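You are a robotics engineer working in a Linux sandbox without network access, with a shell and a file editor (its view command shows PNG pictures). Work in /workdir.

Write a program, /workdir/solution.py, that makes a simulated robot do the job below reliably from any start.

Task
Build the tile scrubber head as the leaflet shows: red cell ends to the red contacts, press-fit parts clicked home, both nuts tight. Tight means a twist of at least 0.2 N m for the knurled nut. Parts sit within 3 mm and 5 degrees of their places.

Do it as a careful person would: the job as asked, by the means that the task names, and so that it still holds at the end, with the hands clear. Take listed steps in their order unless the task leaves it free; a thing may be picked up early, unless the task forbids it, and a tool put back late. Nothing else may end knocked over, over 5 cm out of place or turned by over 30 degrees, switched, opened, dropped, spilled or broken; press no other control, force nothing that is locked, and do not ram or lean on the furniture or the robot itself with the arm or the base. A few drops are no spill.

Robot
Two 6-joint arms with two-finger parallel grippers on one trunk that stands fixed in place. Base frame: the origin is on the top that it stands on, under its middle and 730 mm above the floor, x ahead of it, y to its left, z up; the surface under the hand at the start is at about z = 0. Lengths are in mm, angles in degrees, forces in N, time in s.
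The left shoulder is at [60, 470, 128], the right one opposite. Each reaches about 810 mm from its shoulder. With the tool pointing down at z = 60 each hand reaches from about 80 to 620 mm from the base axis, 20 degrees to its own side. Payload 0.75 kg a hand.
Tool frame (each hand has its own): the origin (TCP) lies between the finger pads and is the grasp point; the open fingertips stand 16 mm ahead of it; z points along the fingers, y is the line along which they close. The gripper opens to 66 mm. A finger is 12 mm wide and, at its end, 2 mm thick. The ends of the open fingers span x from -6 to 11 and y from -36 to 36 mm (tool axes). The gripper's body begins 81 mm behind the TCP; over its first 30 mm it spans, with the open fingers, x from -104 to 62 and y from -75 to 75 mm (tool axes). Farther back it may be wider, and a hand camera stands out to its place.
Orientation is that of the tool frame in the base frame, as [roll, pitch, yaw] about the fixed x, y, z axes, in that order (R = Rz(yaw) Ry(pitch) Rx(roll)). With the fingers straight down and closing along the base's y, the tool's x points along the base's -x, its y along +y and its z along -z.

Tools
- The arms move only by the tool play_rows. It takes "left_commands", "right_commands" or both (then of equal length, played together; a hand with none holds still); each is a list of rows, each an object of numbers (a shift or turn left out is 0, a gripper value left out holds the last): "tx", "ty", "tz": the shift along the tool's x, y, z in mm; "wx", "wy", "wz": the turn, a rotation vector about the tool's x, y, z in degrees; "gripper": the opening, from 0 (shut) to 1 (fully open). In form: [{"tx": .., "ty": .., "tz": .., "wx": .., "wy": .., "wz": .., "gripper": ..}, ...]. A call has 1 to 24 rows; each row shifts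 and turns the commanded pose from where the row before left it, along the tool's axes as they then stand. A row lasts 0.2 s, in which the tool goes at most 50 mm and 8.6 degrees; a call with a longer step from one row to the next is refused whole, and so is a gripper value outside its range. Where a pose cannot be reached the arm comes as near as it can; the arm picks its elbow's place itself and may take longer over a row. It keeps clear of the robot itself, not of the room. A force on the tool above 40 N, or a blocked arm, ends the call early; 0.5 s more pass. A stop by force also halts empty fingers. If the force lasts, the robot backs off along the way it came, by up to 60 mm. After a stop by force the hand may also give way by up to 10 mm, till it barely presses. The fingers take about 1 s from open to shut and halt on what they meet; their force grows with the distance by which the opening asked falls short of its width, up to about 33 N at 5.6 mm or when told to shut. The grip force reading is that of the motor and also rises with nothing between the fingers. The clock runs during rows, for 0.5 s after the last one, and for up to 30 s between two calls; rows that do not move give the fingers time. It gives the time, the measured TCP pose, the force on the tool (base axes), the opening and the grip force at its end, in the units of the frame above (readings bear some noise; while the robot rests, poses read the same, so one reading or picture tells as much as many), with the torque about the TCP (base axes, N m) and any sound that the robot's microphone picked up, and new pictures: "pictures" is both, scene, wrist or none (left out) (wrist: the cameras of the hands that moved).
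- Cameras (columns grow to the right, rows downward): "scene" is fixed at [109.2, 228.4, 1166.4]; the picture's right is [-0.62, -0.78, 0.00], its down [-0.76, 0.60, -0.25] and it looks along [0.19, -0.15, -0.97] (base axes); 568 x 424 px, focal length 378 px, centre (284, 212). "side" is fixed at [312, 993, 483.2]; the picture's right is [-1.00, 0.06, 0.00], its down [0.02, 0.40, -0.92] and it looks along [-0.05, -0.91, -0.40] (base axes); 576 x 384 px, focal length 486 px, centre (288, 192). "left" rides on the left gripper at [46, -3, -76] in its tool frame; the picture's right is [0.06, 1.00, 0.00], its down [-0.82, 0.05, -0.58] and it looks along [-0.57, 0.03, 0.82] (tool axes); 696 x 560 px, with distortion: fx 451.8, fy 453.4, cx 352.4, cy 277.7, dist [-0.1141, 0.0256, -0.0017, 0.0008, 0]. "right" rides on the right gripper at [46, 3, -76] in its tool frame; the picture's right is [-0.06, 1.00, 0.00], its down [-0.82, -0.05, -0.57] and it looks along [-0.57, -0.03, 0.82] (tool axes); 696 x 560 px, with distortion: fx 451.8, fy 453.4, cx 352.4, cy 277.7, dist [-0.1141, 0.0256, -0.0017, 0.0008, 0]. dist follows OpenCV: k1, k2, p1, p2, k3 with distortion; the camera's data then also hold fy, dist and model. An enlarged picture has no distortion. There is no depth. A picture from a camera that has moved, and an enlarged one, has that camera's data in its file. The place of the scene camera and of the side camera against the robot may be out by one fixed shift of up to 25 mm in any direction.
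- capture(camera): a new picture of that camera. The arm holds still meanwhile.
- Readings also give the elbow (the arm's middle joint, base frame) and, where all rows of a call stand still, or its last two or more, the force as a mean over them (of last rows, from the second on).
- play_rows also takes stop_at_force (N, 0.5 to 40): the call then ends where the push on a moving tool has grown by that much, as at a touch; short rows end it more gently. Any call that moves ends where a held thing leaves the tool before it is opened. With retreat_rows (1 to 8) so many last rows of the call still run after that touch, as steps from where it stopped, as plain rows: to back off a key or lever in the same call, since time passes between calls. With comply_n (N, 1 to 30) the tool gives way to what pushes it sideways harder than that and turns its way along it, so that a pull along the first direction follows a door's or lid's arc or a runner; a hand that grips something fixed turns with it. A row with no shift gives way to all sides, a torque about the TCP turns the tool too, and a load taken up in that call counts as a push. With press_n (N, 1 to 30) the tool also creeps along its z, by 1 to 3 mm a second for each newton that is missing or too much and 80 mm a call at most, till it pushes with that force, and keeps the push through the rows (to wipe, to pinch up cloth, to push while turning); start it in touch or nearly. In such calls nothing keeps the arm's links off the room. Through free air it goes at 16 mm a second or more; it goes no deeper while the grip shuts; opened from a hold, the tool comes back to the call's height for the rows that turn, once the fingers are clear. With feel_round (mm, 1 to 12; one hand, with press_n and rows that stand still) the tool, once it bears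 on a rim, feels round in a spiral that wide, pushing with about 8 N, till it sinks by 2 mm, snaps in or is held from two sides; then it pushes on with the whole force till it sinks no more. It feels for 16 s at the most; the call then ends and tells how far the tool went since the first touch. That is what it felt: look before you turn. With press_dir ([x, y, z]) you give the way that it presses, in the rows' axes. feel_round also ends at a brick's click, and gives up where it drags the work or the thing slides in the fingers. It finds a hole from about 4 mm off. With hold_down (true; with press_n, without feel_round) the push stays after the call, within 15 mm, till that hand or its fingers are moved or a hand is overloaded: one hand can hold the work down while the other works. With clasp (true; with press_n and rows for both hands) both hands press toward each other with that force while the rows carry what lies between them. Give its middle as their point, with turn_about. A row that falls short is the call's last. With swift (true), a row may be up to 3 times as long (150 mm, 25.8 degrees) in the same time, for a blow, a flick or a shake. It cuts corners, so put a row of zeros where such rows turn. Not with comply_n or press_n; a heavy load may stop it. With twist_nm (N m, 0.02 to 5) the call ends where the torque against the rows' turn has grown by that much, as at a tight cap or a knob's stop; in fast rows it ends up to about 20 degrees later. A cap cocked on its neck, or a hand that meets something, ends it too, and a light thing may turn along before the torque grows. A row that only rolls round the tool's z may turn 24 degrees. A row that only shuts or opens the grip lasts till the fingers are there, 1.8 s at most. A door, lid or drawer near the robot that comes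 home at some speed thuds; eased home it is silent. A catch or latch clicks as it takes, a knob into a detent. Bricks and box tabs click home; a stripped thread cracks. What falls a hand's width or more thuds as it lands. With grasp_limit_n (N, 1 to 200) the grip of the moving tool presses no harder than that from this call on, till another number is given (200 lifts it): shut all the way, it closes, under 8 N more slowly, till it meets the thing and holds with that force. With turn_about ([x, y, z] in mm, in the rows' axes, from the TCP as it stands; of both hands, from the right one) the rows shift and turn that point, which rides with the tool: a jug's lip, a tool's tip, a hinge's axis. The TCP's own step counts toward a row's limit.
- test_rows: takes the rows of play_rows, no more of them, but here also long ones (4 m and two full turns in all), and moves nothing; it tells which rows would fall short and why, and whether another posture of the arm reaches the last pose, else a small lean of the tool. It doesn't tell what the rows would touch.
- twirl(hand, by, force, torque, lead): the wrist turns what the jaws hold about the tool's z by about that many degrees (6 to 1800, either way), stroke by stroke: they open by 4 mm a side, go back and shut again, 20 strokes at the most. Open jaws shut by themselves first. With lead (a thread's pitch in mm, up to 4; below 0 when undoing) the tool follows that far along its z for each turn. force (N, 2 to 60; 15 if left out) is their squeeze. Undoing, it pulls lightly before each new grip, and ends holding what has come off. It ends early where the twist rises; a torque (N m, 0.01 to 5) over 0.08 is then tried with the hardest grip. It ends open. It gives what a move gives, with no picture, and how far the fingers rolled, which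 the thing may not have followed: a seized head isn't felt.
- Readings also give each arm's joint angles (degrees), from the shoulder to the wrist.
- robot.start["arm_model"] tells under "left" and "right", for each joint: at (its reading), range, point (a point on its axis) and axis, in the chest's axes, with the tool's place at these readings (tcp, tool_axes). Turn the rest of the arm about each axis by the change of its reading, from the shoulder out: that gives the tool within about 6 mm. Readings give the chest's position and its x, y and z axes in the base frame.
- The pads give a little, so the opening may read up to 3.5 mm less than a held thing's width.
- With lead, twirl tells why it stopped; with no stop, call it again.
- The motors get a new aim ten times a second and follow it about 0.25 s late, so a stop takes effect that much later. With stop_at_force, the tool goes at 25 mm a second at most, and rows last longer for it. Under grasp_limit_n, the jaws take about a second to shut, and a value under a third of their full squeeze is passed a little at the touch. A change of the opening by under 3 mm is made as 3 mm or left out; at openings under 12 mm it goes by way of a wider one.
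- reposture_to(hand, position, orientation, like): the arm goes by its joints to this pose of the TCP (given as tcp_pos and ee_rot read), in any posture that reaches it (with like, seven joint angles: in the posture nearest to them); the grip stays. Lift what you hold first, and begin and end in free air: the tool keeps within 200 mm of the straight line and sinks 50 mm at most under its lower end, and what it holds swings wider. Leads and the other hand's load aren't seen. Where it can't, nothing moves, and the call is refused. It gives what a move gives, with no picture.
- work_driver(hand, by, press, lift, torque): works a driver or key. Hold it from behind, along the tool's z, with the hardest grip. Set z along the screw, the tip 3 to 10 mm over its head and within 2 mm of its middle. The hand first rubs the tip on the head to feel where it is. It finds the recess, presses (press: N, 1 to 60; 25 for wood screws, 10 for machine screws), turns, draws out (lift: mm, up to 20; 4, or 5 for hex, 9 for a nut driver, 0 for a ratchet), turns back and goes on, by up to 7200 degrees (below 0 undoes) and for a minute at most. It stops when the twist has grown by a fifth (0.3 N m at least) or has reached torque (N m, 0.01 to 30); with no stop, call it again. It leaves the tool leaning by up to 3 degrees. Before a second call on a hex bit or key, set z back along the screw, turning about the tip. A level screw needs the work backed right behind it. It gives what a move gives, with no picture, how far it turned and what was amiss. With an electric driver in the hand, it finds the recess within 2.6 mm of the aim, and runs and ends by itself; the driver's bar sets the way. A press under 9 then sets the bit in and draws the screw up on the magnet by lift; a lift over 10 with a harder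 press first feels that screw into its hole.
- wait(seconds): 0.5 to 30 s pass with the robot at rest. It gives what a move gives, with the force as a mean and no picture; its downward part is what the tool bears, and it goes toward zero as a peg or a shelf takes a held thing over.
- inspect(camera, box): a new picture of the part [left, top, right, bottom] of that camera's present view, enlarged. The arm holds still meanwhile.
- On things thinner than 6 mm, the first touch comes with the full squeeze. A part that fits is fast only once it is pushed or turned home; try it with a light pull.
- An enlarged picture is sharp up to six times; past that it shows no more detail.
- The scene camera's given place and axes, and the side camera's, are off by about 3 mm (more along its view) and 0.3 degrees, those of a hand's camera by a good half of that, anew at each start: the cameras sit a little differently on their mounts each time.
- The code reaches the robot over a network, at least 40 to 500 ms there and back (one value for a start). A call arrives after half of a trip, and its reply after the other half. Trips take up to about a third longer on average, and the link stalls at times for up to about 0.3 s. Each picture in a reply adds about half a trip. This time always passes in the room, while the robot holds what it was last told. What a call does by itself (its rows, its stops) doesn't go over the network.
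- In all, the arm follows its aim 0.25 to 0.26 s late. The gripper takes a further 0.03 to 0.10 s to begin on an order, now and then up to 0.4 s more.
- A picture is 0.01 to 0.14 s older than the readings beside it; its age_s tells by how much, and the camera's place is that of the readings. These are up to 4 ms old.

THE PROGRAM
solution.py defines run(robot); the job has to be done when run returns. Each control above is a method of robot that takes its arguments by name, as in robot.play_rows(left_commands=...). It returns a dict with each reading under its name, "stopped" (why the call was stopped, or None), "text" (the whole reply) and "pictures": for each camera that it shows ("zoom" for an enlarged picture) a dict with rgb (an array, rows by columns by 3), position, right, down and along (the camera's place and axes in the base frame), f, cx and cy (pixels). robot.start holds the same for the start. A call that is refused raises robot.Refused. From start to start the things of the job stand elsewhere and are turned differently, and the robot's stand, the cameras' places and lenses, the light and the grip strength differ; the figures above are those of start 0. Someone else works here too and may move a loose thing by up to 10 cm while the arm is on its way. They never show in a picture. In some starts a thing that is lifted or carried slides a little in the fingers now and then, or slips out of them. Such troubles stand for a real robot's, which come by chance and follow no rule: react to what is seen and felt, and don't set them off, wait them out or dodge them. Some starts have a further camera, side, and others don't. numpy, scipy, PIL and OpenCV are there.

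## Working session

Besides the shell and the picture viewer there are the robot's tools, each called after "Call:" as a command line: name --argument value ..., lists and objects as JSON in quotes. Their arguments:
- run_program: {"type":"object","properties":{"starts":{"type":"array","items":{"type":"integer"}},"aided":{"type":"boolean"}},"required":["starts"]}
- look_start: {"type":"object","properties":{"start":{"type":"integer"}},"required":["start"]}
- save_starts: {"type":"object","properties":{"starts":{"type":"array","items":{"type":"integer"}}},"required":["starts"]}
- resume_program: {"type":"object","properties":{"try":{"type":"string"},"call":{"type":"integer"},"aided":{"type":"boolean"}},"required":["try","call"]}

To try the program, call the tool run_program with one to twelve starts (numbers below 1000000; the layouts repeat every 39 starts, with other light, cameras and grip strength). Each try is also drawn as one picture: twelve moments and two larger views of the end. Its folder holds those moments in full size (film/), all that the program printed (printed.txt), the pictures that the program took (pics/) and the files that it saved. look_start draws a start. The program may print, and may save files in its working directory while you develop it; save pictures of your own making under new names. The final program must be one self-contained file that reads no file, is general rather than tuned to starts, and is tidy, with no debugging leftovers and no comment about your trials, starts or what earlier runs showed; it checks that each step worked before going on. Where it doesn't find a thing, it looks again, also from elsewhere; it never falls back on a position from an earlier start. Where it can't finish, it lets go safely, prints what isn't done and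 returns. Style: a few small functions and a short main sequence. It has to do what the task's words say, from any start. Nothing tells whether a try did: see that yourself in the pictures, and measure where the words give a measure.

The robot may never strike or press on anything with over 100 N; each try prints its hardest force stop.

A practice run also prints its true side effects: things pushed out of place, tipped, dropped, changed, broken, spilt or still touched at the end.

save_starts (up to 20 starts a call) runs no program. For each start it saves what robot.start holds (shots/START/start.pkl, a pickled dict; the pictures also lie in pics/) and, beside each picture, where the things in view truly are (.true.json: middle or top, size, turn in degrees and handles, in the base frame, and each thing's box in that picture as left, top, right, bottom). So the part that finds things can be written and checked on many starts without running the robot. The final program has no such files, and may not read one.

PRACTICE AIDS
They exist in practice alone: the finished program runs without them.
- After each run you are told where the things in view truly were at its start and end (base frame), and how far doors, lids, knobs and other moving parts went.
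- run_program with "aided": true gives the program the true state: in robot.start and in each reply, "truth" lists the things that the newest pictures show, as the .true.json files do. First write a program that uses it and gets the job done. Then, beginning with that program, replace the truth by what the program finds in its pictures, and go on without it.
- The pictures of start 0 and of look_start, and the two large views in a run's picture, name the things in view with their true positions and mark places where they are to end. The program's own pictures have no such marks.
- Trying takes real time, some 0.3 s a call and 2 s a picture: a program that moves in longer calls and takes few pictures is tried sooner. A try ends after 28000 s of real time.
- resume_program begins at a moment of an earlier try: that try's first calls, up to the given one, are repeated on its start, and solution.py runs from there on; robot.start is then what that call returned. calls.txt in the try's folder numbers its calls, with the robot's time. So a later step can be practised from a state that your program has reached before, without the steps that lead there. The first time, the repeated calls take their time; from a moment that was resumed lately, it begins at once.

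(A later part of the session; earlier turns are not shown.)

```bash
cd /workdir && cat src/f_arm.py src/g_plan.py
```

```text
# ---------------------------------------------------------------- the arms

OPEN, TIP, PAD = 66.0, 15.6, 3.3  # widest opening; the fingertips' place along the tool's z, and their middle along its x
PARK = np.array([99.0, -17, 106, 0, 91, -90])
LOWEST, HIGHEST = np.array([[-60, -45, 25, -100, 25, -155], [140, 66, 150, 100, 122, 155]])
PLAY = np.array([0.15, 1.15, 0.5, 0.2, 0.45, 0.2])  # degrees by which friction keeps each joint behind its aim
STROKE = np.array([0.25, 0.8, 0.5, 0.4, 0.5, 0.5])  # degrees of travel after which it trails evenly
SPRING = np.array([6.0, 5.4, 5.0, 1.5, 1.0, 0.5])  # N m for each degree
LASTING = np.array([1, 1, 1, 3, 3, 3, 15, 15, 4.0])  # spread of the errors in the joints' zeros and the stand's place
PASSING = np.array([0.1, 0.15, 0.15, 0.25, 0.25, 0.25])  # spread of the joint errors that change with the posture
FINGER_SECTIONS = np.array([(TIP, -1.7, 8.5, 1.2), (-42, -13, 21, 21), (-45, -20, 27, 23), (-52, -24, 29, 24), (-76, -20, 20, 24)])


class Setback(Exception):
    """A step went wrong in a way that a fresh try may mend."""


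def finger_shape(side):
    shape, sections = Shape(), [box((x0, x1), (0, side * thick), [z]) for z, x0, x1, thick in FINGER_SECTIONS]
    return shape.solid(sections[0] + sections[1]).solid(sum(sections[1:], []))


def fingertips(width):
    """The outline of both fingertips as the hand's camera sees it."""
    shape = Shape(1.0).solid(box((0, 1), (0, 1), (-101, -100)))
    for side in (-1, 1):
        near, far = (8.54, side * width / 2, TIP), (-1.66, side * width / 2, TIP)
        shape.line(near, far, weight=2).line(far, (-7.7, far[1], -20)).line(near, (16.33, near[1] + side * 13.2, -20))
    return shape


def lattice(spacing, *spans):
    """Points on the surface of a box."""
    points = np.array(box(*(np.linspace(low, high, math.ceil((high - low) / spacing) + 1) for low, high in spans)))
    return points[(np.isclose(points, points.min(axis=0)) | np.isclose(points, points.max(axis=0))).any(axis=1)]


def finger_points():
    """Points round both shut fingers."""
    rims = []
    for z in (TIP, 12, 8, 4, 0, -5, -10, -16, -22, -28, -35, -45, -52, -64):
        x0, x1, thick = (np.interp(-z, -FINGER_SECTIONS[:, 0], column) for column in FINGER_SECTIONS.T[1:])
        rim = lattice(5 if z > -25 else 9, (x0, x1), (0.01, thick))
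        rims += [np.c_[rim * (1, side), np.full(len(rim), z)] for side in (-1, 1)]
    return np.vstack(rims).astype(np.float32)


FINGERS, FINGER_POINTS = [finger_shape(-1), finger_shape(1)], finger_points()
BODY_POINTS = np.vstack([lattice(14, (-33, 33), (-76, 76), (-102, -74)), lattice(14, (38, 62), (-22, 22), (-96, -73)),
                         lattice(21, (-120, -60), (-37, 37), (-138, -93)),
                         *(circle(38, z, (0, 0), 10) for z in range(-240, -110, 25))]).astype(np.float32)


def headroom(terrain, tools, points, opening=0.0):
    """The least height over the terrain of points that ride with the tool; the opening spreads them along its y."""
    tools = tools.astype(np.float32)
    spread = np.sign(points[:, 1]) * np.asarray(opening, np.float32)[..., None] / 2
    return terrain.clearance(points @ tools[..., :3, :3].swapaxes(-1, -2) + tools[..., None, :3, 3]
                             + spread[..., None] * tools[..., None, :3, 1])


def eased(count):
    return (1 - np.cos(np.linspace(0, math.pi, count + 1)[1:, None])) / 2


class Arm:
    """One arm: where its tool truly is, as pictures have shown, and how to aim its soft joints."""

    def __init__(self, robot, hand):
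        self.robot, self.hand, self.side = robot, hand, SIDE[hand]
        self.origin = np.zeros(3)
        self.errors, self.spread = np.zeros(15), np.diag(np.r_[LASTING, PASSING] ** 2)
        self.joints = inverse(hand, self.read_pose(robot.start))
        self.aim, self.bias, self.way = self.joints, np.zeros(6), np.zeros(6)
        self.load, self.hold, self.sounds = None, None, ""
        self.take(robot.start)
        self.mount = self.true_mount(robot.start["pictures"][hand])

    def read_pose(self, reply):
        return frame(reply[f"{self.hand}_tcp_pos"], Rotation.from_euler("xyz", reply[f"{self.hand}_ee_rot"], degrees=True).as_matrix())

    def take(self, reply):
        joints = inverse(self.hand, self.read_pose(reply))
        kept = np.r_[np.ones(9), np.full(6, 0.9 * math.exp(-norm(joints - self.joints) / 20))]
        self.errors = self.errors * kept
        self.spread = self.spread * np.outer(kept, kept) + np.diag((1 - kept ** 2) * np.r_[LASTING, PASSING] ** 2)
        self.reply, self.joints, self.width = reply, joints, reply[f"{self.hand}_gripper_width"]
        self.sounds += " ".join(line for line in reply["text"].splitlines() if "sound" in line or "heard" in line)

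    def true_mount(self, picture):
        """The camera's pose in the tool's frame, set right by the fingertips in its picture."""
        view, tips = View(picture, inv(self.read_pose(self.reply)) @ camera_pose(picture)), fingertips(self.width)
        starts = [frame(view.pose[:3, :3] @ [*shift / view.scale_at(UP * TIP), depth])
                  for _, shift in best_shifts(view, tips, np.eye(4), 30, 2, 4) for depth in (-3, 0, 3)]
        fit = max((refine(view, tips, start, np.eye(4), firmness(1.7, 0.15), (8, 6, 4, 3, 2)) for start in starts), key=lambda f: f.score)
        return inv(fit.pose) @ view.pose if fit.score > 0.5 else view.pose

    # -- where the tool is

    def tool(self, joints=None):
        """The tool's true pose in the world at these joint readings, or at the present ones."""
        joints = (self.joints if joints is None else joints) + self.errors[:6] + self.errors[9:]
        return shifted(forward(self.hand, joints)[0], self.errors[6:9] - self.origin)

    def solve(self, poses):
        """The joint readings at which the tool truly has these poses."""
        return inverse(self.hand, frame(self.origin - self.errors[6:9]) @ poses) - self.errors[:6] - self.errors[9:]

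    def levers(self, point):
        """How each of the errors moves a point that rides with the tool."""
        joints = jacobian(self.hand, self.joints + self.errors[:6], point + self.origin - self.errors[6:9])
        return np.hstack([joints, np.eye(6, 3), joints])

    def doubt(self, pose):
        """Covariance of where a thing that truly has this pose appears to the hand's camera."""
        levers = self.levers(pose[:3, 3])
        return levers @ self.spread @ levers.T

    def learn(self, fit, pose, spread):
        """Takes in a fit of a thing whose pose is known to within spread; gives the thing's likeliest pose."""
        levers, total = self.levers(pose[:3, 3]), self.doubt(pose) + spread
        pose = nudged(pose, spread @ np.linalg.solve(total, gap(pose, fit.pose)))
        gain, seen = self.spread @ levers.T @ np.linalg.inv(self.doubt(pose)), inv(self.tool()) @ fit.pose
        for _ in range(3):
            self.errors = self.errors + gain @ gap(self.tool() @ seen, pose)
        shrink = np.linalg.solve(fit.information @ total + np.eye(6), fit.information)
        self.spread = self.spread - self.spread @ levers.T @ shrink @ levers @ self.spread
        return pose

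    def fingers(self):
        """The fingers, as screens for a view."""
        return [(shape, self.tool() @ frame((0, side * self.width / 2, 0)), 1.2) for shape, side in zip(FINGERS, (-1, 1))]

    # -- moving

    def play(self, aims, opening=None, **options):
        """Sends the aim through these joint angles; the opening is set with the first row."""
        rows, pose = [], forward(self.hand, self.aim)[0]
        for aim in aims:
            start, step = pose, gap(pose, forward(self.hand, aim)[0])
            count = int(max(norm(step[:3]) / 49, norm(step[3:]) / 8.4)) + 1
            for index in range(count):
                last, pose = pose, nudged(start, step * (index + 1) / count)
                local = inv(last) @ pose
                rows.append(dict(zip(("tx", "ty", "tz", "wx", "wy", "wz"), np.r_[local[:3, 3], turn_of(local)].round(5).tolist())))
        if opening is not None:
            rows[0]["gripper"] = float(np.clip(opening / OPEN, 0, 1))
        for first in range(0, len(rows), 24):
            self.take(self.robot.play_rows(**{f"{self.hand}_commands": rows[first:first + 24]}, **options))
            if self.reply["stopped"]:
                self.aim, self.way = self.joints, np.zeros(6)
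                raise Setback(self.reply["stopped"])
        self.aim = aims[-1]

    def reposture(self, joints):
        """Goes to these joint angles through free air, and so sets the aim afresh."""
        pose = forward(self.hand, joints)[0]
        self.take(self.robot.reposture_to(hand=self.hand, position=pose[:3, 3].tolist(), like=np.insert(joints, 2, 0).tolist(),
                                          orientation=Rotation.from_matrix(pose[:3, :3]).as_euler("xyz", degrees=True).tolist()))
        self.aim, self.way = joints, np.zeros(6)

    def follow(self, path, opening=None, push=0.0, free=True):
        """Leads the joints along a path, ahead of their friction, and adds a growing downward push (N)."""
        aims, last = [], self.joints
        bearing = -math.degrees(1e-3) * self.levers(apply(self.tool(), (0, 0, TIP)))[2, :6] / SPRING
        for index, joints in enumerate(path):
            way = np.where(np.abs(joints - last) > 0.01, np.sign(joints - last), self.way)
            if np.abs((way - self.way) * PLAY).max() > 0.35:
                aims.append(last + self.bias + PLAY * np.where(way == self.way, way, 0.8 * way))
            self.way, last = way, joints
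            aims.append(joints + self.bias + PLAY * way + bearing * push * (index + 1) / len(path))
        self.play(aims, opening)
        if free:
            self.bias = np.clip(self.bias + 0.7 * (last - self.joints), -3, 3)

    def line(self, goal, stride):
        """The joint path of a straight move of the tool, with at most stride millimetres a row."""
        start = self.tool()
        step = gap(start, goal)
        shares = eased(max(2, math.ceil(1.5 * max(norm(step[:3]) / stride, norm(step[3:]) / 7))))
        return self.solve(np.array([nudged(start, step * share) for share in shares]))

    def settle(self, goal, within, point=(0, 0, TIP), tries=4):
        """Comes down on a pose with all joints sliding, till a point of the tool is that near its place."""
        for _ in range(tries):
            end, above = self.solve(np.array([goal, shifted(goal, 8 * UP)]))
            stroke = np.where(end < above, -1, 1) * np.maximum(np.abs(end - above), STROKE)
            self.follow([*self.line(self.tool(end - stroke), 30), end - 0.6 * stroke, end - 0.2 * stroke, end])
            if norm((apply(self.tool(), point) - apply(goal, point)) * (1, 1, 0.35)) < within:
                break

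    def dip(self, depth):
        """The turn of the shoulder alone that lowers the tool by this much."""
        return np.eye(6)[1] * -depth / self.levers(self.tool()[:3, 3])[2, 1]

    def relax(self):
        """Takes all push off the joints."""
        self.way = np.zeros(6)
        self.play([self.aim + share * (self.joints + self.bias - self.aim) for share in (0.5, 1.0)])

    def set_fingers(self, opening):
        self.play([self.aim], opening)

    def picture(self):
        self.play([self.aim], pictures="wrist")
        return self.reply["pictures"][self.hand]

    def margin(self, terrain, tools, opening):
        """The least height over the terrain of the hand and its load, at each of these tool poses."""
        heights = [headroom(terrain, tools, FINGER_POINTS, opening), headroom(terrain, tools, BODY_POINTS)]
        if self.load:
            heights.append(headroom(terrain, tools, apply(self.hold, self.load.kind.skin).astype(np.float32)))
        return np.min(heights, axis=0)

    def way_up(self, terrain, joints, opening):
        """Joint path from a pose straight up till the hand and its load are in the clear."""
        tool = self.tool(joints)
        rise = float(np.clip(6 - self.margin(terrain, tool, opening), 0, 120))
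        return [joints, *(self.solve(shifted(tool, UP * height)) for height in np.linspace(0, rise, math.ceil(rise / 8) + 1)[1:])]

    def travel(self, terrain, goal, opening=None):
        """Goes up, over and down to these joint angles, well clear of the terrain."""
        width = max(self.width, opening or 0)
        up, down = self.way_up(terrain, self.joints, self.width), self.way_up(terrain, goal, width)[::-1]
        options = []
        for lift in (0, 3, 6, 10, 15, 21, 28, 36):
            corners = [up[-1], *(end - np.eye(6)[1] * np.clip(end[1] - PARK[1], 0, lift) for end in (up[-1], down[0])), down[0]]
            path = self.paced(corners, 0.3)
            tools = np.array([self.tool(joints) for joints in path])
            room = np.minimum(self.margin(terrain, tools, width), self.margin(BLANKET, tools, width)).clip(-80)
            wanted = [room[end] + 0.3 * norm(tools[:, :3, 3] - tools[end, :3, 3]) + 0.3 * norm(path - path[end]) for end in (0, -1)]
            options.append(((np.minimum(np.minimum(*wanted), 22) - room).max(), corners))
            if options[-1][0] < 1.5:
                break
        if len(up) > 1:
            self.follow(self.paced(up, 0.25), free=False)
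        self.follow(self.paced(min(options, key=lambda option: option[0])[1], 0.95), opening)
        if len(down) > 1:
            self.follow(self.paced(down, 0.25))

    def paced(self, corners, pace):
        """The rows of a joint path, at that share of the top speed, with an eased start and end."""
        dense = np.vstack([corners[0], *(np.linspace(a, b, int(norm(b - a) / 6) + 2)[1:] for a, b in zip(corners, corners[1:]))])
        tools = [forward(self.hand, joints)[0] for joints in dense]
        steps = np.array([gap(a, b) for a, b in zip(tools, tools[1:])])
        rows = np.r_[0, np.cumsum(np.maximum(norm(steps[:, :3]) / 45, norm(steps[:, 3:]) / 8.2) / pace + 1e-6)]
        speeds = np.minimum(np.arange(1, math.ceil(rows[-1]) + 3) / 2.5, 1)
        times = np.cumsum(np.minimum(speeds, speeds[::-1]))
        return np.column_stack([np.interp(times * rows[-1] / times[-1], rows, column) for column in dense.T])


BLANKET = Terrain([])
BLANKET.heights[:] = 40.0
# ---------------------------------------------------------------- choosing grips

Grips = collections.namedtuple("Grips", "poses widths costs")  # poses of the tool in the part's frame
REGRIP = 7.0


class Ground:
    """The terrain that a hand has to clear, with a tight and a roomy margin."""

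    def __init__(self, terrain):
        self.tight, self.roomy = terrain.grown(2), terrain.grown(6)


@functools.cache
def grips_of(kind):
    """All ways to hold a part by its handles; the cost grows as the pads' hold gets shorter."""
    found = []
    for rank, handle in enumerate(kind.handles):
        anchors = np.linspace(handle.low + 3.5, handle.high - 3, 2 + (handle.high - handle.low > 12))
        fingers = FINGER_POINTS + np.outer(np.sign(FINGER_POINTS[:, 1]), (0, handle.width / 2 + 1.5, 0))
        for pitch, anchor, depth, offset in itertools.product(np.arange(-180, 180, 7.5), anchors, (2.2, 6), {handle.offset, -handle.offset}):
            tool = frame((0, offset, anchor), ry(180 + pitch)) @ frame((-PAD, 0, depth - TIP))
            x, _, z = apply(inv(tool), np.outer(np.arange(handle.low + 0.25, handle.high, 0.5), UP)).T
            hold = 0.5 * np.sum((z < TIP) & (z > -TIP) & (np.abs(x - PAD) < 5 + 0.18 * (TIP - z)))
            tool = frame(rotation=rz(handle.yaw)) @ tool
            if hold > 3.5 and kind.rough.depth_of(apply(tool, fingers)).max() < -0.6:
                shallow = depth < 3 and abs(math.sin(math.radians(pitch))) > 0.3
                found.append((tool, handle.width, 0.8 * rank + 5 * max(0, 1 - hold / 12) ** 2 + shallow))
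    return Grips(*map(np.array, zip(*found)))


def posture_costs(arm, tools):
    """How awkward each tool pose is for the arm; infinite outside its joints' ranges."""
    joints = arm.solve(tools)
    crowding = np.maximum(0, 1 - np.minimum(joints - LOWEST, HIGHEST - joints) / 15)
    skyward = np.maximum(0, tools[..., 2, :3] @ arm.mount[:3, 2] + 0.6)
    costs = 2 * (crowding ** 2).sum(axis=-1) + (joints[..., 3] / 50) ** 2 + 3 * skyward + (tools[..., 2, 1] / 0.3) ** 2
    return np.where((crowding < 1).all(axis=-1), costs, np.inf)


def grip_costs(arm, kind, placings, grips, ground, seat=None, slack=0.0):
    """For each placing (they differ in yaw and place only) and each grip: the least cost, and the spin that has it."""
    local = kind.spins[:, None] @ grips.poses
    first, widths = placings[0] @ local, np.broadcast_to(grips.widths, local.shape[:2])
    usable = (first[..., 2, 2] < -0.46) & (np.abs(first[..., 2, 1]) < 0.36)
    own = Terrain([(kind.rough, placings[0])]).grown(2)
    usable[usable] = np.minimum(headroom(own, first[usable], FINGER_POINTS, widths[usable] + 12),
                                headroom(own, first[usable], BODY_POINTS)) > 0.7 - slack
    tools = placings[:, None] @ local[usable]
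    tilts = np.degrees(np.arccos(np.minimum(-tools[..., 2, 2], 1)))
    costs = (posture_costs(arm, tools) + posture_costs(arm, frame(UP * (seat.depth + 14 if seat else 30)) @ tools)) / 2 + (tilts / 30) ** 2
    if seat:
        costs += (tilts / 30) ** 2 + (np.maximum(0, tilts - (5 if kind is NUT else 25)) / 8) ** 2
    reached = np.isfinite(costs)
    tools, openings = tools[reached], np.broadcast_to(widths[usable] + (5 if seat else 10), costs.shape)[reached]
    height = np.minimum(headroom(ground.tight, tools, FINGER_POINTS, openings), headroom(ground.roomy, tools, BODY_POINTS))
    cramped = headroom(ground.roomy, tools, FINGER_POINTS, openings) < np.minimum(height - 1, 2)
    costs[reached] += np.where(height > 0.7 - slack, 1.5 * cramped + 0.8 * np.maximum(0, 2.5 - height), np.inf)
    table = np.full((len(placings), *usable.shape), np.inf)
    table[:, usable] = costs
    return table.min(axis=1), table.argmin(axis=1)


class Route:
    """The cheapest way for a part to its seat: straight there, or by setting it down and taking it anew."""

    def __init__(self, seat, grounds, spot):
        self.seat, self.kind, self.grounds, self.spot = seat, seat.kind, grounds, spot
        self.grips = grips_of(self.kind)
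        self.final = {arm: self.costs(arm, seat.pose[None], seat=seat)[0][0] for arm in grounds}

    def costs(self, arm, placings, grips=None, **options):
        return grip_costs(arm, self.kind, placings, grips or self.grips, self.grounds[arm], **options)

    def stages(self):
        """For each of the part's rests, its placings at the free spot."""
        stages = [posed(self.kind, self.spot, self.kind.headings(rest, 30)) for rest in self.kind.rests]
        for placings in stages:
            placings[:, 2, 3] += self.spot[2] - apply(placings[0], self.kind.corners)[:, 2].min()
        return stages

    def onward(self):
        """The cost that remains with each grip of each arm, and from each placing at the free spot."""
        tables = {arm: np.vstack([self.costs(arm, placings)[0] for placings in self.stages]) for arm in self.grounds}
        held = self.final
        for _ in range(3):
            lying = REGRIP + np.min([tables[arm] + self.grips.costs + held[arm] for arm in tables], axis=(0, 2))
            held = {arm: np.minimum(self.final[arm], (tables[arm] + lying[:, None]).min(axis=0)) for arm in tables}
        return held, lying

    def pick(self, pose, favourite=None):
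        """Cost, arm, tool pose and width of the best grip on a part at this pose; a favourite arm and tool pose count."""
        def best(remaining):
            options = []
            for arm, (costs, spins) in tables.items():
                tools = pose @ self.kind.spins[spins[0]] @ self.grips.poses
                total = costs[0] + self.grips.costs + remaining[arm]
                if favourite:
                    total = total + 3 * (arm is not favourite[0]) + np.minimum(norm(norm(tools[:, :3, :3] - favourite[1][:3, :3])), 1)
                options.append((total.min(), arm, tools[total.argmin()], self.grips.widths[total.argmin()]))
            return min(options, key=lambda option: option[0])

        tables = {arm: self.costs(arm, pose[None]) for arm in self.grounds}
        direct = best(self.final)
        return direct if direct[0] < REGRIP + 5 else best(self.onward[0])

    def place(self, arm):
        """Where the part in this hand goes next, and whether that is its seat."""
        grip = Grips(inv(arm.hold)[None], np.array([arm.width + 1]), None)
        (cost,), (spin,) = self.costs(arm, self.seat.pose[None], grip, seat=self.seat, slack=4.0)
        if cost[0] > REGRIP + 4:
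            costs, spins = (np.concatenate(column)[:, 0] for column in zip(*(self.costs(arm, p, grip, slack=2.5) for p in self.stages)))
            costs = costs + self.onward[1]
            if costs.min() < cost[0]:
                return np.vstack(self.stages)[costs.argmin()] @ self.kind.spins[spins[costs.argmin()]], False
        if not np.isfinite(cost[0]):
            raise Setback("there is no way to set the part down as it is held")
        return self.seat.pose @ self.kind.spins[spin[0]], True
```

```bash
cd /workdir && cat src/h_bench.py src/i_work.py src/z_main.py
```

```text
# ---------------------------------------------------------------- the bench: what is where

def blocks(*boxes):
    shape = Shape()
    for corners in boxes:
        shape.solid(corners)
    return shape


BOARD = blocks(box((-160, 168.5), (-449, 449), (TABLE, 0)), box((-85, -74), (-103, 103), (0, 10)),
               *(box((-58, 58), (k * 121, k * 131), (0, 10)) for k in (-1, 1)),
               *(box((-134, -110), (k * 60 - 34, k * 60 + 34), (0, 4.1)) for k in (-1, 1)))
FENCES = blocks(box((168, 360), (-280, 345), [TABLE]) + box((253, 360), (-280, 345), [133]) + box([360], (-280, 345), [320]),
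                box((175, 360), (335, 530), (TABLE, 12)), box((285, 360), (-700, 700), (TABLE, 900)),
                box((-520, 360), (-700, -603), (TABLE, 900)))
SURROUNDS = blocks(box((185, 330), (-700, 700), (TABLE, 0)), box((-400, 330), (-700, -598), (TABLE, 0)),
                   box((-400, 330), (602, 700), (TABLE - 1, TABLE)), box((171, 330), (-280, 320), (TABLE, 0)))
BOARD_POINTS = np.array(box(range(-150, 160, 20), range(-440, 450, 20), [0.0]))
KIN = [[PLATE], [RING], [DISC], [LOCK], [DRIVE], [CELL], [IDLER], [MODULE], [MOTOR], [NUT, FUSE, PINION]]  # alike in colour
OUTLOOKS = np.array([(0, 0, 0), (-100, 520, 0), (80, 500, 0), (90, 260, 0), (-150, 260, 0), (-200, 0, 0), (120, -20, 0), (-150, -260, 0),
                     (90, -260, 0), (80, -480, 0), (-100, -500, 0)], float)
STILL = np.zeros((6, 6))


def variance(shift, angle):
    return np.linalg.inv(firmness(shift, angle))


class Part:
    def __init__(self, kind, pose):
        self.kind, self.pose = kind, pose

    @property
    def middle(self):
        return apply(self.pose, self.kind.middle)


def pieces(parts):
    return [(part.kind.rough, part.pose) for part in parts]


def realigned(view, pose, shift):
    """The pose, swung about the camera till it has moved by that many pixels."""
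    eye, swing = view.pose[:3, 3], turn(np.degrees(view.pose[:3, :3] @ [-shift[1], shift[0], 0] / view.focal[0]))
    return frame(eye + swing @ (pose[:3, 3] - eye), swing @ pose[:3, :3])


def enlarged(robot, scene, points, fineness=1.4):
    """One picture of the part of the scene around these points, pieced together from enlargements."""
    zoom = min(6.0, fineness / scene.scale_at(points.mean(axis=0)))
    pixels = np.clip(scene.pixels(points), 0, scene.size - 1)
    low, high, tile = np.floor(pixels.min(axis=0)), pixels.max(axis=0) + 1, np.floor(scene.size / zoom)
    canvas = np.zeros((*np.ceil((high - low) * zoom).astype(int)[::-1], 3), np.uint8)
    centre = (scene.centre + 0.5 - low) * zoom
    for cell in np.unique((pixels - low) // (tile - 2), axis=0):
        corner = np.minimum(low + cell * (tile - 2), scene.size - tile)
        piece = robot.inspect(camera="scene", box=[*map(int, corner), *map(int, corner + tile)])["pictures"]["zoom"]
        k = zoom * scene.focal[0] / piece["f"]
        shift = centre - k * np.array([piece["cx"], piece["cy"]]) + 0.5 * (k - 1)
        cv2.warpAffine(piece["rgb"], np.c_[k * np.eye(2), shift], canvas.shape[1::-1], canvas, borderMode=cv2.BORDER_TRANSPARENT)
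    return dict(rgb=canvas, f=zoom * scene.focal[0], cx=centre[0], cy=centre[1])


def rough_housing(scene):
    """The housing's place in the base frame, from the teal of its rim."""
    points = np.array(box(range(200, 600, 20), range(-400, 400, 20), [-TABLE]))
    scene.board = scene.tone_at(points)
    spots = scene.on_plane(np.argwhere(scene.likeness(["teal"]) > 0)[:, ::-1], RIM - TABLE - 10)
    for _ in range(2):
        near = (np.abs(points[:, None, :2] - spots[:, :2]) < (85, 132)).all(axis=2)
        best = points[near.sum(axis=1).argmax()]
        points = best + box(range(-40, 41, 4), range(-40, 41, 4), [0])
    inside = spots[(np.abs(spots[:, :2] - best[:2]) < (100, 150)).all(axis=1)]
    return frame((*np.percentile(inside[:, :2], (3, 97), axis=0).mean(axis=0), -TABLE))


def identify(view, kinds, wanted, floor, known):
    """Those of the wanted parts (kinds alike in colour) that a view shows."""
    spots = []
    for kind in kinds:
        on_table = lambda point: -310 < point[0] < 200 and abs(point[1]) < 600
        for fit in locate(view, kind, floor, on_table, 10 * UP, known, len(wanted) + 3) if kind in wanted else []:
            middle = apply(fit.pose, kind.middle)
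            spot = next((spot for place, spot in spots if norm(place[:2] - middle[:2]) < 1.2 * min(kind.radius, 45)), None)
            if spot is None:
                spots.append((middle, {kind: fit}))
            else:
                spot.setdefault(kind, fit)
    merits = np.array([[spot[kind].merit + spot[kind].score if kind in spot else 0 for _, spot in spots] for kind in wanted])
    pairs = zip(*linear_sum_assignment(np.maximum(merits, 0.6), maximize=True))
    return [Part(wanted[row], spots[column][1][wanted[row]].pose) for row, column in pairs if merits[row, column] > 0.6]


class Bench:
    """The arms, the housing with what is fitted to it, and the loose parts."""

    def __init__(self, robot):
        self.robot, self.arms = robot, [Arm(robot, hand) for hand in SIDE]
        self.loose, self.fitted, self.phantoms, self.seats, self.tones, self.busy = [], [], [], [], {}, None
        self.origin = self.scene_pose = None

    def assembly(self):
        return Group([(HOUSING, np.eye(4)), *pieces(self.fitted)])

    def floor(self, parts=()):
        """What a loose part can lie on."""
        return Terrain([(BOARD, np.eye(4)), *self.assembly().pieces, *pieces(parts)])

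    def grounds(self, without=None):
        """For each arm, all that it has to clear."""
        common = Terrain([(FENCES, np.eye(4))], self.floor([part for part in self.loose if part is not without]))
        grounds = {}
        for arm in self.arms:
            at = shoulder(arm.hand)[:2]
            robot = Shape().turned([(42, 0, 0), (42, 900, 0)]).turned([(100, 0, 0), (100, 22, 0), (70, 22, 0), (70, 175, 0)], at)
            robot.solid(box((-200, 100), (arm.side * 110, arm.side * 700), (0, 600)))
            grounds[arm] = Ground(Terrain([(robot, frame(-self.origin))], common))
        return grounds

    def use(self, arm):
        """Parks the other arm, or both."""
        if self.busy not in (None, arm):
            self.busy.travel(self.grounds()[self.busy].roomy, PARK)
        self.busy = arm

    # -- the scene camera

    def scene_view(self):
        """The whole bench, enlarged, with the arms parked."""
        self.use(None)
        picture = self.robot.capture(camera="scene")["pictures"]["scene"]
        if self.scene_pose is None:
            self.scene_pose = inv(rough_housing(View(picture))) @ camera_pose(picture)
        area = np.array(box(range(-310, 211, 20), range(-600, 601, 20), [5.0]))
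        view = View(enlarged(self.robot, View(picture, self.scene_pose), area), self.scene_pose)
        if self.origin is None:
            self.find_housing(view, camera_pose(picture))
        view.board = self.tones.setdefault("scene", view.tone_at(BOARD_POINTS))
        return view

    def find_housing(self, view, camera):
        starts = [frame(view.on_plane(view.pixels(np.zeros(3)) + shift, 0)[0]) for _, shift in best_shifts(view, HOUSING, np.eye(4), 60, 3, 3)]
        fit = max((refine(view, HOUSING, start, start, firmness(25, (0.3, 0.3, 3)), (6, 4, 3, 2, 2, 2)) for start in starts), key=lambda f: f.score)
        if fit.score < 0.35:
            self.scene_pose = None
            raise Setback("the housing is not to be seen")
        self.scene_pose = view.pose = inv(fit.pose) @ view.pose
        self.origin = np.r_[(camera @ inv(view.pose))[:2, 3], -TABLE]
        for arm in self.arms:
            arm.origin = self.origin
        redness = [[view.tones[tuple(view.pixels(np.array([x, y + end * 35.2, DECK + 16])).round().astype(int)[::-1])][1]
                    for end in (-1, 1)] for x, y in CRADLES]
        self.seats = leaflet_steps([(-1, 1)[np.argmax(ends)] for ends in redness])

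    def survey(self):
        """Finds all loose parts anew."""
        view = self.scene_view()
        self.loose = []
        self.spot_parts(view, KIN, pieces(self.phantoms) + [(HOUSING, np.eye(4))])

    def missing(self, kinds):
        have = collections.Counter(part.kind for part in self.loose + self.fitted)
        return list((collections.Counter(seat.kind for seat in self.seats if seat.kind in kinds) - have).elements())

    def spot_parts(self, view, groups, ignored=()):
        """Adds those missing parts of these groups that the view shows outside the ignored shapes."""
        stand = Shape().turned([(125, 0, 0), (125, 70, 0)])
        stands = [(stand, frame(shoulder(hand) * (1, 1, 0) - self.origin)) for hand in SIDE]
        for kinds in filter(self.missing, groups):
            floor = self.floor([part for part in self.loose if part.kind is PLATE])
            tray = PLATE.rough if "grey" in kinds[0].colours else BUSHES
            taken = [(tray if part.kind is PLATE else part.kind.rough, part.pose) for part in self.loose + self.fitted]
            for part in identify(view, kinds, self.missing(kinds), floor, [*stands, *taken, *ignored, (SURROUNDS, np.eye(4))]):
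                flat = resting(part.kind, part.pose, floor)
                if flat is None:
                    part.pose = grounded(view, part.kind, part.pose[None], floor)[0]
                else:
                    flat, level = posed(part.kind, part.middle, flat[None, :3, :3]), apply(flat, part.kind.corners)[:, 2].min()
                    part.pose = grounded(view, part.kind, flat, level=level)[0]
                self.loose.append(part)

    # -- the hands' cameras

    def hand_view(self, arm):
        view = View(arm.picture(), arm.tool() @ arm.mount, arm.fingers(), self.tones.get(arm.hand))
        if arm.load:
            view.screens.append((arm.load.kind.rough, arm.tool() @ arm.hold, 2.5))
        return view

    def register(self, arm, view):
        """Learns where the arm truly is from the assembly in its picture."""
        assembly, place = self.assembly(), np.eye(4)
        stiffness = np.linalg.inv(arm.doubt(place))
        fit = refine(view, assembly, place, place, stiffness, (10, 6, 4, 3, 2))
        for reach in (24, 72):
            if fit.score < 0.55:
                starts = [realigned(view, place, shift) for _, shift in best_shifts(view, assembly, place, reach, 4, 3)]
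                fits = [refine(view, assembly, start, place, stiffness, (16, 12, 8, 8, 5, 3, 2)) for start in starts]
                fit = max([fit, *fits], key=lambda fit: fit.score)
        if fit.score > 0.4:
            before = arm.tool()
            arm.learn(fit, place, STILL)
            view.move(arm.tool() @ inv(before))
        return fit.score > 0.4

    def overlook(self, point):
        """The view of a hand's camera from well above a point."""
        options = []
        for arm, ground in self.grounds().items():
            heading = math.degrees(math.atan2(*(point + self.origin - shoulder(arm.hand))[1::-1]))
            cameras = [frame(point, rz(heading) @ ry(180 - tilt) @ rz(90)) @ frame(-280 * UP) for tilt in range(-10, 50, 5)]
            tools = np.array(cameras) @ inv(arm.mount)
            costs = posture_costs(arm, tools) + 5 * tools[:, 2, :3] @ arm.mount[:3, 2] + 99 * (arm.margin(ground.roomy, tools, OPEN) < 25)
            options.append((costs.min() + (arm is not self.busy), arm, ground, tools[costs.argmin()]))
        _, arm, ground, tool = min(options, key=lambda option: option[0])
        self.use(arm)
        arm.travel(ground.roomy, arm.solve(tool), OPEN)
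        return self.hand_view(arm)

    def find(self, kind):
        """Sees to it that a loose part of this kind is known, if need be by looking all over the bench."""
        group = [kinds for kinds in KIN if kind in kinds]
        for point in [None, *OUTLOOKS]:
            if any(part.kind is kind for part in self.loose):
                return
            if point is None:
                self.survey()
            else:
                self.spot_parts(self.overlook(point), group, [(HOUSING, np.eye(4))] * bool(point.any()))
        if not any(part.kind is kind for part in self.loose):
            raise Setback("the part is nowhere to be seen")

    def calibrate(self, arm):
        """Shows the housing to a hand's camera from several sides."""
        self.use(arm)
        ground, seen = self.grounds()[arm], 0
        for x, y, tilt, lean, spin in ((-50, 70, 15, 0, 0), (-10, 60, 15, 20, 70), (-50, 40, 15, -20, -70), (-70, 90, 10, 0, 20)):
            point = np.array([x, -arm.side * y, 170])
            heading = math.degrees(math.atan2(*(point + self.origin - shoulder(arm.hand))[1::-1]))
            arm.travel(ground.roomy, arm.solve(frame(point, rz(heading) @ rx(lean) @ ry(180 - tilt) @ rz(spin))), OPEN)
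            view = self.hand_view(arm)
            if self.register(arm, view):
                self.tones.setdefault(arm.hand, view.tone_at(BOARD_POINTS))
                seen += 1
            if seen == 3:
                return
        if not seen:
            raise Setback(f"the {arm.hand} hand does not see the housing")

    def sight(self, arm, part, thorough):
        """Measures a loose part anew with a hand's camera; False if it is not there."""
        kind, view = part.kind, self.hand_view(arm)
        others = [other for other in self.loose if other is not part]
        floor, like = self.floor([other for other in others if other.kind is PLATE]), view.likeness(kind.colours)
        if thorough:
            fit = recognise(view, kind, like, part.middle, floor)
        else:
            fit = search(view, kind, like, part.pose[None], 4.0, firmness(2.5, 2.5))
        if thorough and fit.merit < 0.6:
            known = pieces([other for other in others + self.fitted if set(other.kind.colours) & set(kind.colours)])
            near = lambda point: norm(point - part.middle) < 130
            fit = max([fit, *locate(view, kind, floor, near, part.middle, known)], key=lambda fit: fit.merit)
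        if fit.merit < 0.4:
            return False
        flat, part.pose = resting(kind, fit.pose, floor), fit.pose
        if flat is not None:
            spread = variance((10, 10, 0.4), (0.3, 0.3, 10))
            fit = refine(view, kind.shape, fit.pose, flat, np.linalg.inv(arm.doubt(flat) + spread), (3, 2))
            part.pose = arm.learn(fit, flat, spread)
        return True
# ---------------------------------------------------------------- handling the parts

def matched(kind, pose, like):
    """The same placing of a part, spun about its axis till it is most like another pose."""
    local = pose[:3, :3].T @ like[:3, :3]
    spin = math.degrees(math.atan2(local[1, 0] - local[0, 1], local[0, 0] + local[1, 1]))
    return pose @ frame(rotation=rz(180 * round(spin / 180) if kind.boxy else spin))


def turned_spread(rotation, shift, angle):
    """Information matrix for standard deviations that are given along turned axes."""
    axes = np.kron(np.eye(2), rotation[:3, :3])
    return axes @ firmness(shift, angle) @ axes.T


def standing_off(arm, tool, ground):
    """A pose from which the hand's camera overlooks the place of a grip."""
    tools = np.array([shifted(tool, up * UP - back * tool[:3, 2]) for up, back in ((25, 45), (50, 15), (10, 45), (42, 0), (30, 0))])
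    costs = posture_costs(arm, tools).clip(0, 50) + np.arange(len(tools)) + 60 * (headroom(ground.roomy, tools, BODY_POINTS) < 6)
    return tools[costs.argmin()]


def approach(bench, part, route):
    """Brings a hand over a loose part and measures it; gives the arm, the grip's pose and its width."""
    cost, arm, tool, width = route.pick(part.pose)
    for _ in range(4):
        if not np.isfinite(cost):
            raise Setback("no hand can take the part where it lies")
        bench.use(arm)
        ground = bench.grounds()[arm]
        arm.travel(ground.roomy, arm.solve(standing_off(arm, tool, ground)), OPEN)
        if not bench.sight(arm, part, thorough=True):
            bench.phantoms = [*bench.phantoms[-1:], part]
            raise Setback("the part is not where it was seen")
        last, (cost, arm, tool, width) = (arm, tool), route.pick(part.pose, (arm, tool))
        if arm is last[0] and norm(gap(last[1], tool)) < 45 and np.isfinite(cost):
            return arm, tool, width
    raise Setback("the part is not seen the same way twice")


def pick(bench, part, route):
    """Takes a loose part; gives the arm that holds it."""
    arm, tool, width = approach(bench, part, route)
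    opening, before = min(width + 22, OPEN), part.pose
    rise = np.clip(apply(before, part.kind.corners)[:, 2].max() + 3 - apply(tool, (PAD, 0, TIP))[2], 9, 24)
    arm.travel(route.grounds[arm].roomy, arm.solve(shifted(tool, rise * UP)), opening)
    if not bench.sight(arm, part, thorough=False):
        raise Setback("the part is not where it was seen")
    tool = matched(part.kind, part.pose, before) @ inv(before) @ tool
    room = [headroom(route.grounds[arm].roomy, tool, FINGER_POINTS, width + more) for more in (10, 22)]
    if room[1] < min(room[0] - 1, 2):
        arm.set_fingers(width + 10)
    if norm(gap(arm.tool(), tool)[:2]) > 2.5:
        arm.settle(shifted(tool, rise * UP), 2.0, tries=2)
    arm.follow(arm.line(tool, 8))
    if norm(gap(arm.tool(), tool)[:3] * (1, 1, 1.3)) > 2.0:
        arm.settle(tool, 1.3, tries=3)
    arm.set_fingers(0)
    if not width - 4.5 < arm.width < width + 2.5:
        let_go(bench, arm, width)
        raise Setback("the fingers missed the part")
    hold = inv(arm.tool()) @ part.pose
    arm.load, arm.hold = part, shifted(hold, (0, (inv(tool) @ part.pose)[1, 3] - hold[1, 3], 0))
    bench.loose.remove(part)
    arm.follow(arm.line(shifted(arm.tool(), 22 * UP), 8), free=False)
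    check_hold(arm, bench.hand_view(arm), 1.5)
    return arm


def let_go(bench, arm, width):
    """Opens the fingers a little, and lifts them off."""
    arm.relax()
    arm.set_fingers(width + 7)
    arm.load = None


def check_hold(arm, view, doubt, screens=()):
    """Measures how the part sits in the fingers; doubt is about how far (mm) it may have slid."""
    kind, tool = arm.load.kind, arm.tool()
    view.screens = arm.fingers() + list(screens)
    pose, stiffness = tool @ arm.hold, turned_spread(tool, (doubt, 0.4 * doubt, doubt), (doubt, 3 * doubt, 1.5 * doubt))
    fit = polish(view, kind, pose, stiffness)
    if fit.score < 0.5:
        pivot = tool @ frame((PAD, 0, TIP - 6))
        swung = np.array([pivot @ frame(rotation=ry(angle)) @ inv(pivot) @ pose for angle in range(-48, 49, 6)])
        wider = search(view, kind, view.likeness(kind.colours), swung, 8.0, turned_spread(tool, (3, 1, 3), (2, 6, 4)), 5)
        fit = max(fit, wider, key=lambda fit: fit.evidence)
    if fit.score > 0.3:
        arm.hold = inv(tool) @ matched(kind, fit.pose, pose)
    return fit


def set_down(bench, arm, placing, ground):
    """Stands the part on the table."""
    part, width = arm.load, arm.width
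    arm.travel(ground.roomy, arm.solve(shifted(placing, 12 * UP) @ inv(arm.hold)))
    check_hold(arm, bench.hand_view(arm), 0.7)
    tool = placing @ inv(arm.hold)
    arm.settle(shifted(tool, 7 * UP), 3.0, tries=2)
    arm.follow(arm.line(shifted(tool, -3 * UP), 3), free=False)
    part.pose = placing
    let_go(bench, arm, width + 5)
    bench.loose.append(part)


def measure(bench, arm, doubt=0.7):
    """The pose of the part in the hand against the assembly, from a fresh picture."""
    view = bench.hand_view(arm)
    bench.register(arm, view)
    check_hold(arm, view, doubt, [(bench.assembly(), np.eye(4), -0.3)])
    return arm.tool() @ arm.hold


def line_up(bench, arm, seat, placing, ground):
    """Holds the part just over the mouth of its seat."""
    mouth = shifted(placing, seat.depth * UP)
    foot = seat.kind.middle * (seat.kind is CELL)
    arm.travel(ground.roomy, arm.solve(shifted(mouth, 12 * UP) @ inv(arm.hold)))
    for attempt in range(5):
        pose = measure(bench, arm)
        hover = arm.tool(arm.solve(mouth @ inv(arm.hold)) - arm.dip(4))
        miss = gap(pose @ frame(foot), hover @ arm.hold @ frame(foot))
        if attempt and norm(miss[:2]) < 0.6 + 0.15 * attempt and abs(miss[2]) < 2.5 and norm(miss[3:]) < 1.5 + 0.2 * attempt:
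            break
        arm.settle(hover, 0.55, apply(arm.hold, foot))
    return pose


def seated_pose(bench, arm, seat, pose):
    """The fit of a part that the hand has left at its seat."""
    view = bench.hand_view(arm)
    bench.register(arm, view)
    view.screens.append((bench.assembly(), np.eye(4), -0.3))
    return polish(view, seat.kind, pose, firmness((0.3, 0.3, 2), (2, 2, 5)))


def insert(bench, arm, seat, placing, ground):
    """Brings the part in the hand to its seat."""
    part, width = arm.load, arm.width
    height = line_up(bench, arm, seat, placing, ground)[2, 3] - placing[2, 3]
    arm.follow([arm.joints + arm.dip(depth) for depth in np.linspace(0, height - seat.depth + 7, 7)[1:]], free=False)
    height = measure(bench, arm)[2, 3] - placing[2, 3]
    for _ in range(3):
        step = min(height + 2, 14)
        arm.follow(arm.line(shifted(arm.tool(), -step * UP), 3), free=False)
        height, last = measure(bench, arm)[2, 3] - placing[2, 3], height
        if last - height < 0.7 * step:
            break
    for push in (8, 16, 24)[:3 if seat.push else 1]:
        arm.follow([arm.joints + arm.dip(depth) for depth in (0.5, 1.0, 1.5)], push=push, free=False)
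        pose = measure(bench, arm)
    let_go(bench, arm, width)
    arm.follow(arm.line(shifted(arm.tool(), 25 * UP), 8))
    part.pose = seated_pose(bench, arm, seat, pose).pose
    bench.fitted.append(part)


def screw_down(bench, arm, seat, placing, ground):
    """Runs the nut in the hand down its stud and tightens it."""
    part, width = arm.load, arm.width
    height = line_up(bench, arm, seat, placing, ground)[2, 3] - placing[2, 3]
    arm.follow([arm.joints + arm.dip(depth) for depth in np.linspace(0, height - seat.depth + 7, 7)[1:]], free=False)
    pose = measure(bench, arm)
    for _ in range(8):
        arm.take(bench.robot.twirl(hand=arm.hand, by=360, force=15, torque=0.3, lead=1.0))
        arm.aim = arm.joints + arm.bias
        bench.hand_view(arm)
        if "twist" in arm.reply["text"]:
            break
    arm.load = None
    arm.follow(arm.line(shifted(arm.tool(), 25 * UP), 8))
    part.pose = seated_pose(bench, arm, seat, placing).pose
    arm.follow(arm.line(shifted(arm.tool(), 40 * UP), 20))
    arm.reposture(arm.joints)
    bench.fitted.append(part)


def free_spot(bench):
    """A place on the table, before the board, with the most room round it."""
    spots = np.array(box([-212], range(-120, 121, 30), [TABLE]))
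    crowd = [sum(norm(part.middle - spot) < part.kind.radius + 90 for part in bench.loose) + abs(abs(spot[1]) - 60) / 1e3 for spot in spots]
    return spots[np.argmin(crowd)]


def fit_part(bench, seat):
    """Brings a part of the seat's kind to that seat."""
    arm = next((arm for arm in bench.arms if arm.load), None)
    if not arm:
        bench.find(seat.kind)
    part = arm.load if arm else min((part for part in bench.loose if part.kind is seat.kind), key=lambda part: norm(part.middle - seat.pose[:3, 3]))
    route = Route(seat, bench.grounds(part), free_spot(bench))
    for _ in range(5):
        arm = arm if arm and arm.load else pick(bench, part, route)
        placing, final = route.place(arm)
        if final:
            return (screw_down if seat.kind is NUT else insert)(bench, arm, seat, placing, route.grounds[arm])
        set_down(bench, arm, placing, route.grounds[arm])
    raise Setback("the part could not be turned the right way up")
# ---------------------------------------------------------------- the job

def recover(bench):
    """After a setback, lifts the busy hand clear and, unless it still holds its part, looks the bench over anew."""
    arm = bench.busy
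    if arm:
        arm.relax()
        if arm.load and arm.width < 2.5:
            arm.load = None
        if not arm.load:
            arm.set_fingers(min(arm.width + 6, OPEN))
        arm.follow(arm.line(shifted(arm.tool(), 30 * UP), 8), free=False)
    if not (arm and arm.load):
        bench.survey()


def persist(bench, step, *details, tries=4):
    """Does a step, and after a setback tries it again."""
    for attempt in range(tries):
        try:
            if attempt:
                recover(bench)
            return step(*details)
        except Setback as setback:
            trouble = setback
    raise trouble


def run(robot):
    bench = Bench(robot)
    try:
        for arm in bench.arms:
            arm.reposture(PARK)
        persist(bench, bench.survey)
        for arm in bench.arms:
            persist(bench, bench.calibrate, arm)
        for seat in bench.seats:
            persist(bench, fit_part, bench, seat)
    except Setback as setback:
        print(f"Stopped: {setback}. Not fitted:", ", ".join(seat.kind.name for seat in bench.seats[len(bench.fitted):]) or "all parts")
    bench.use(None)
```

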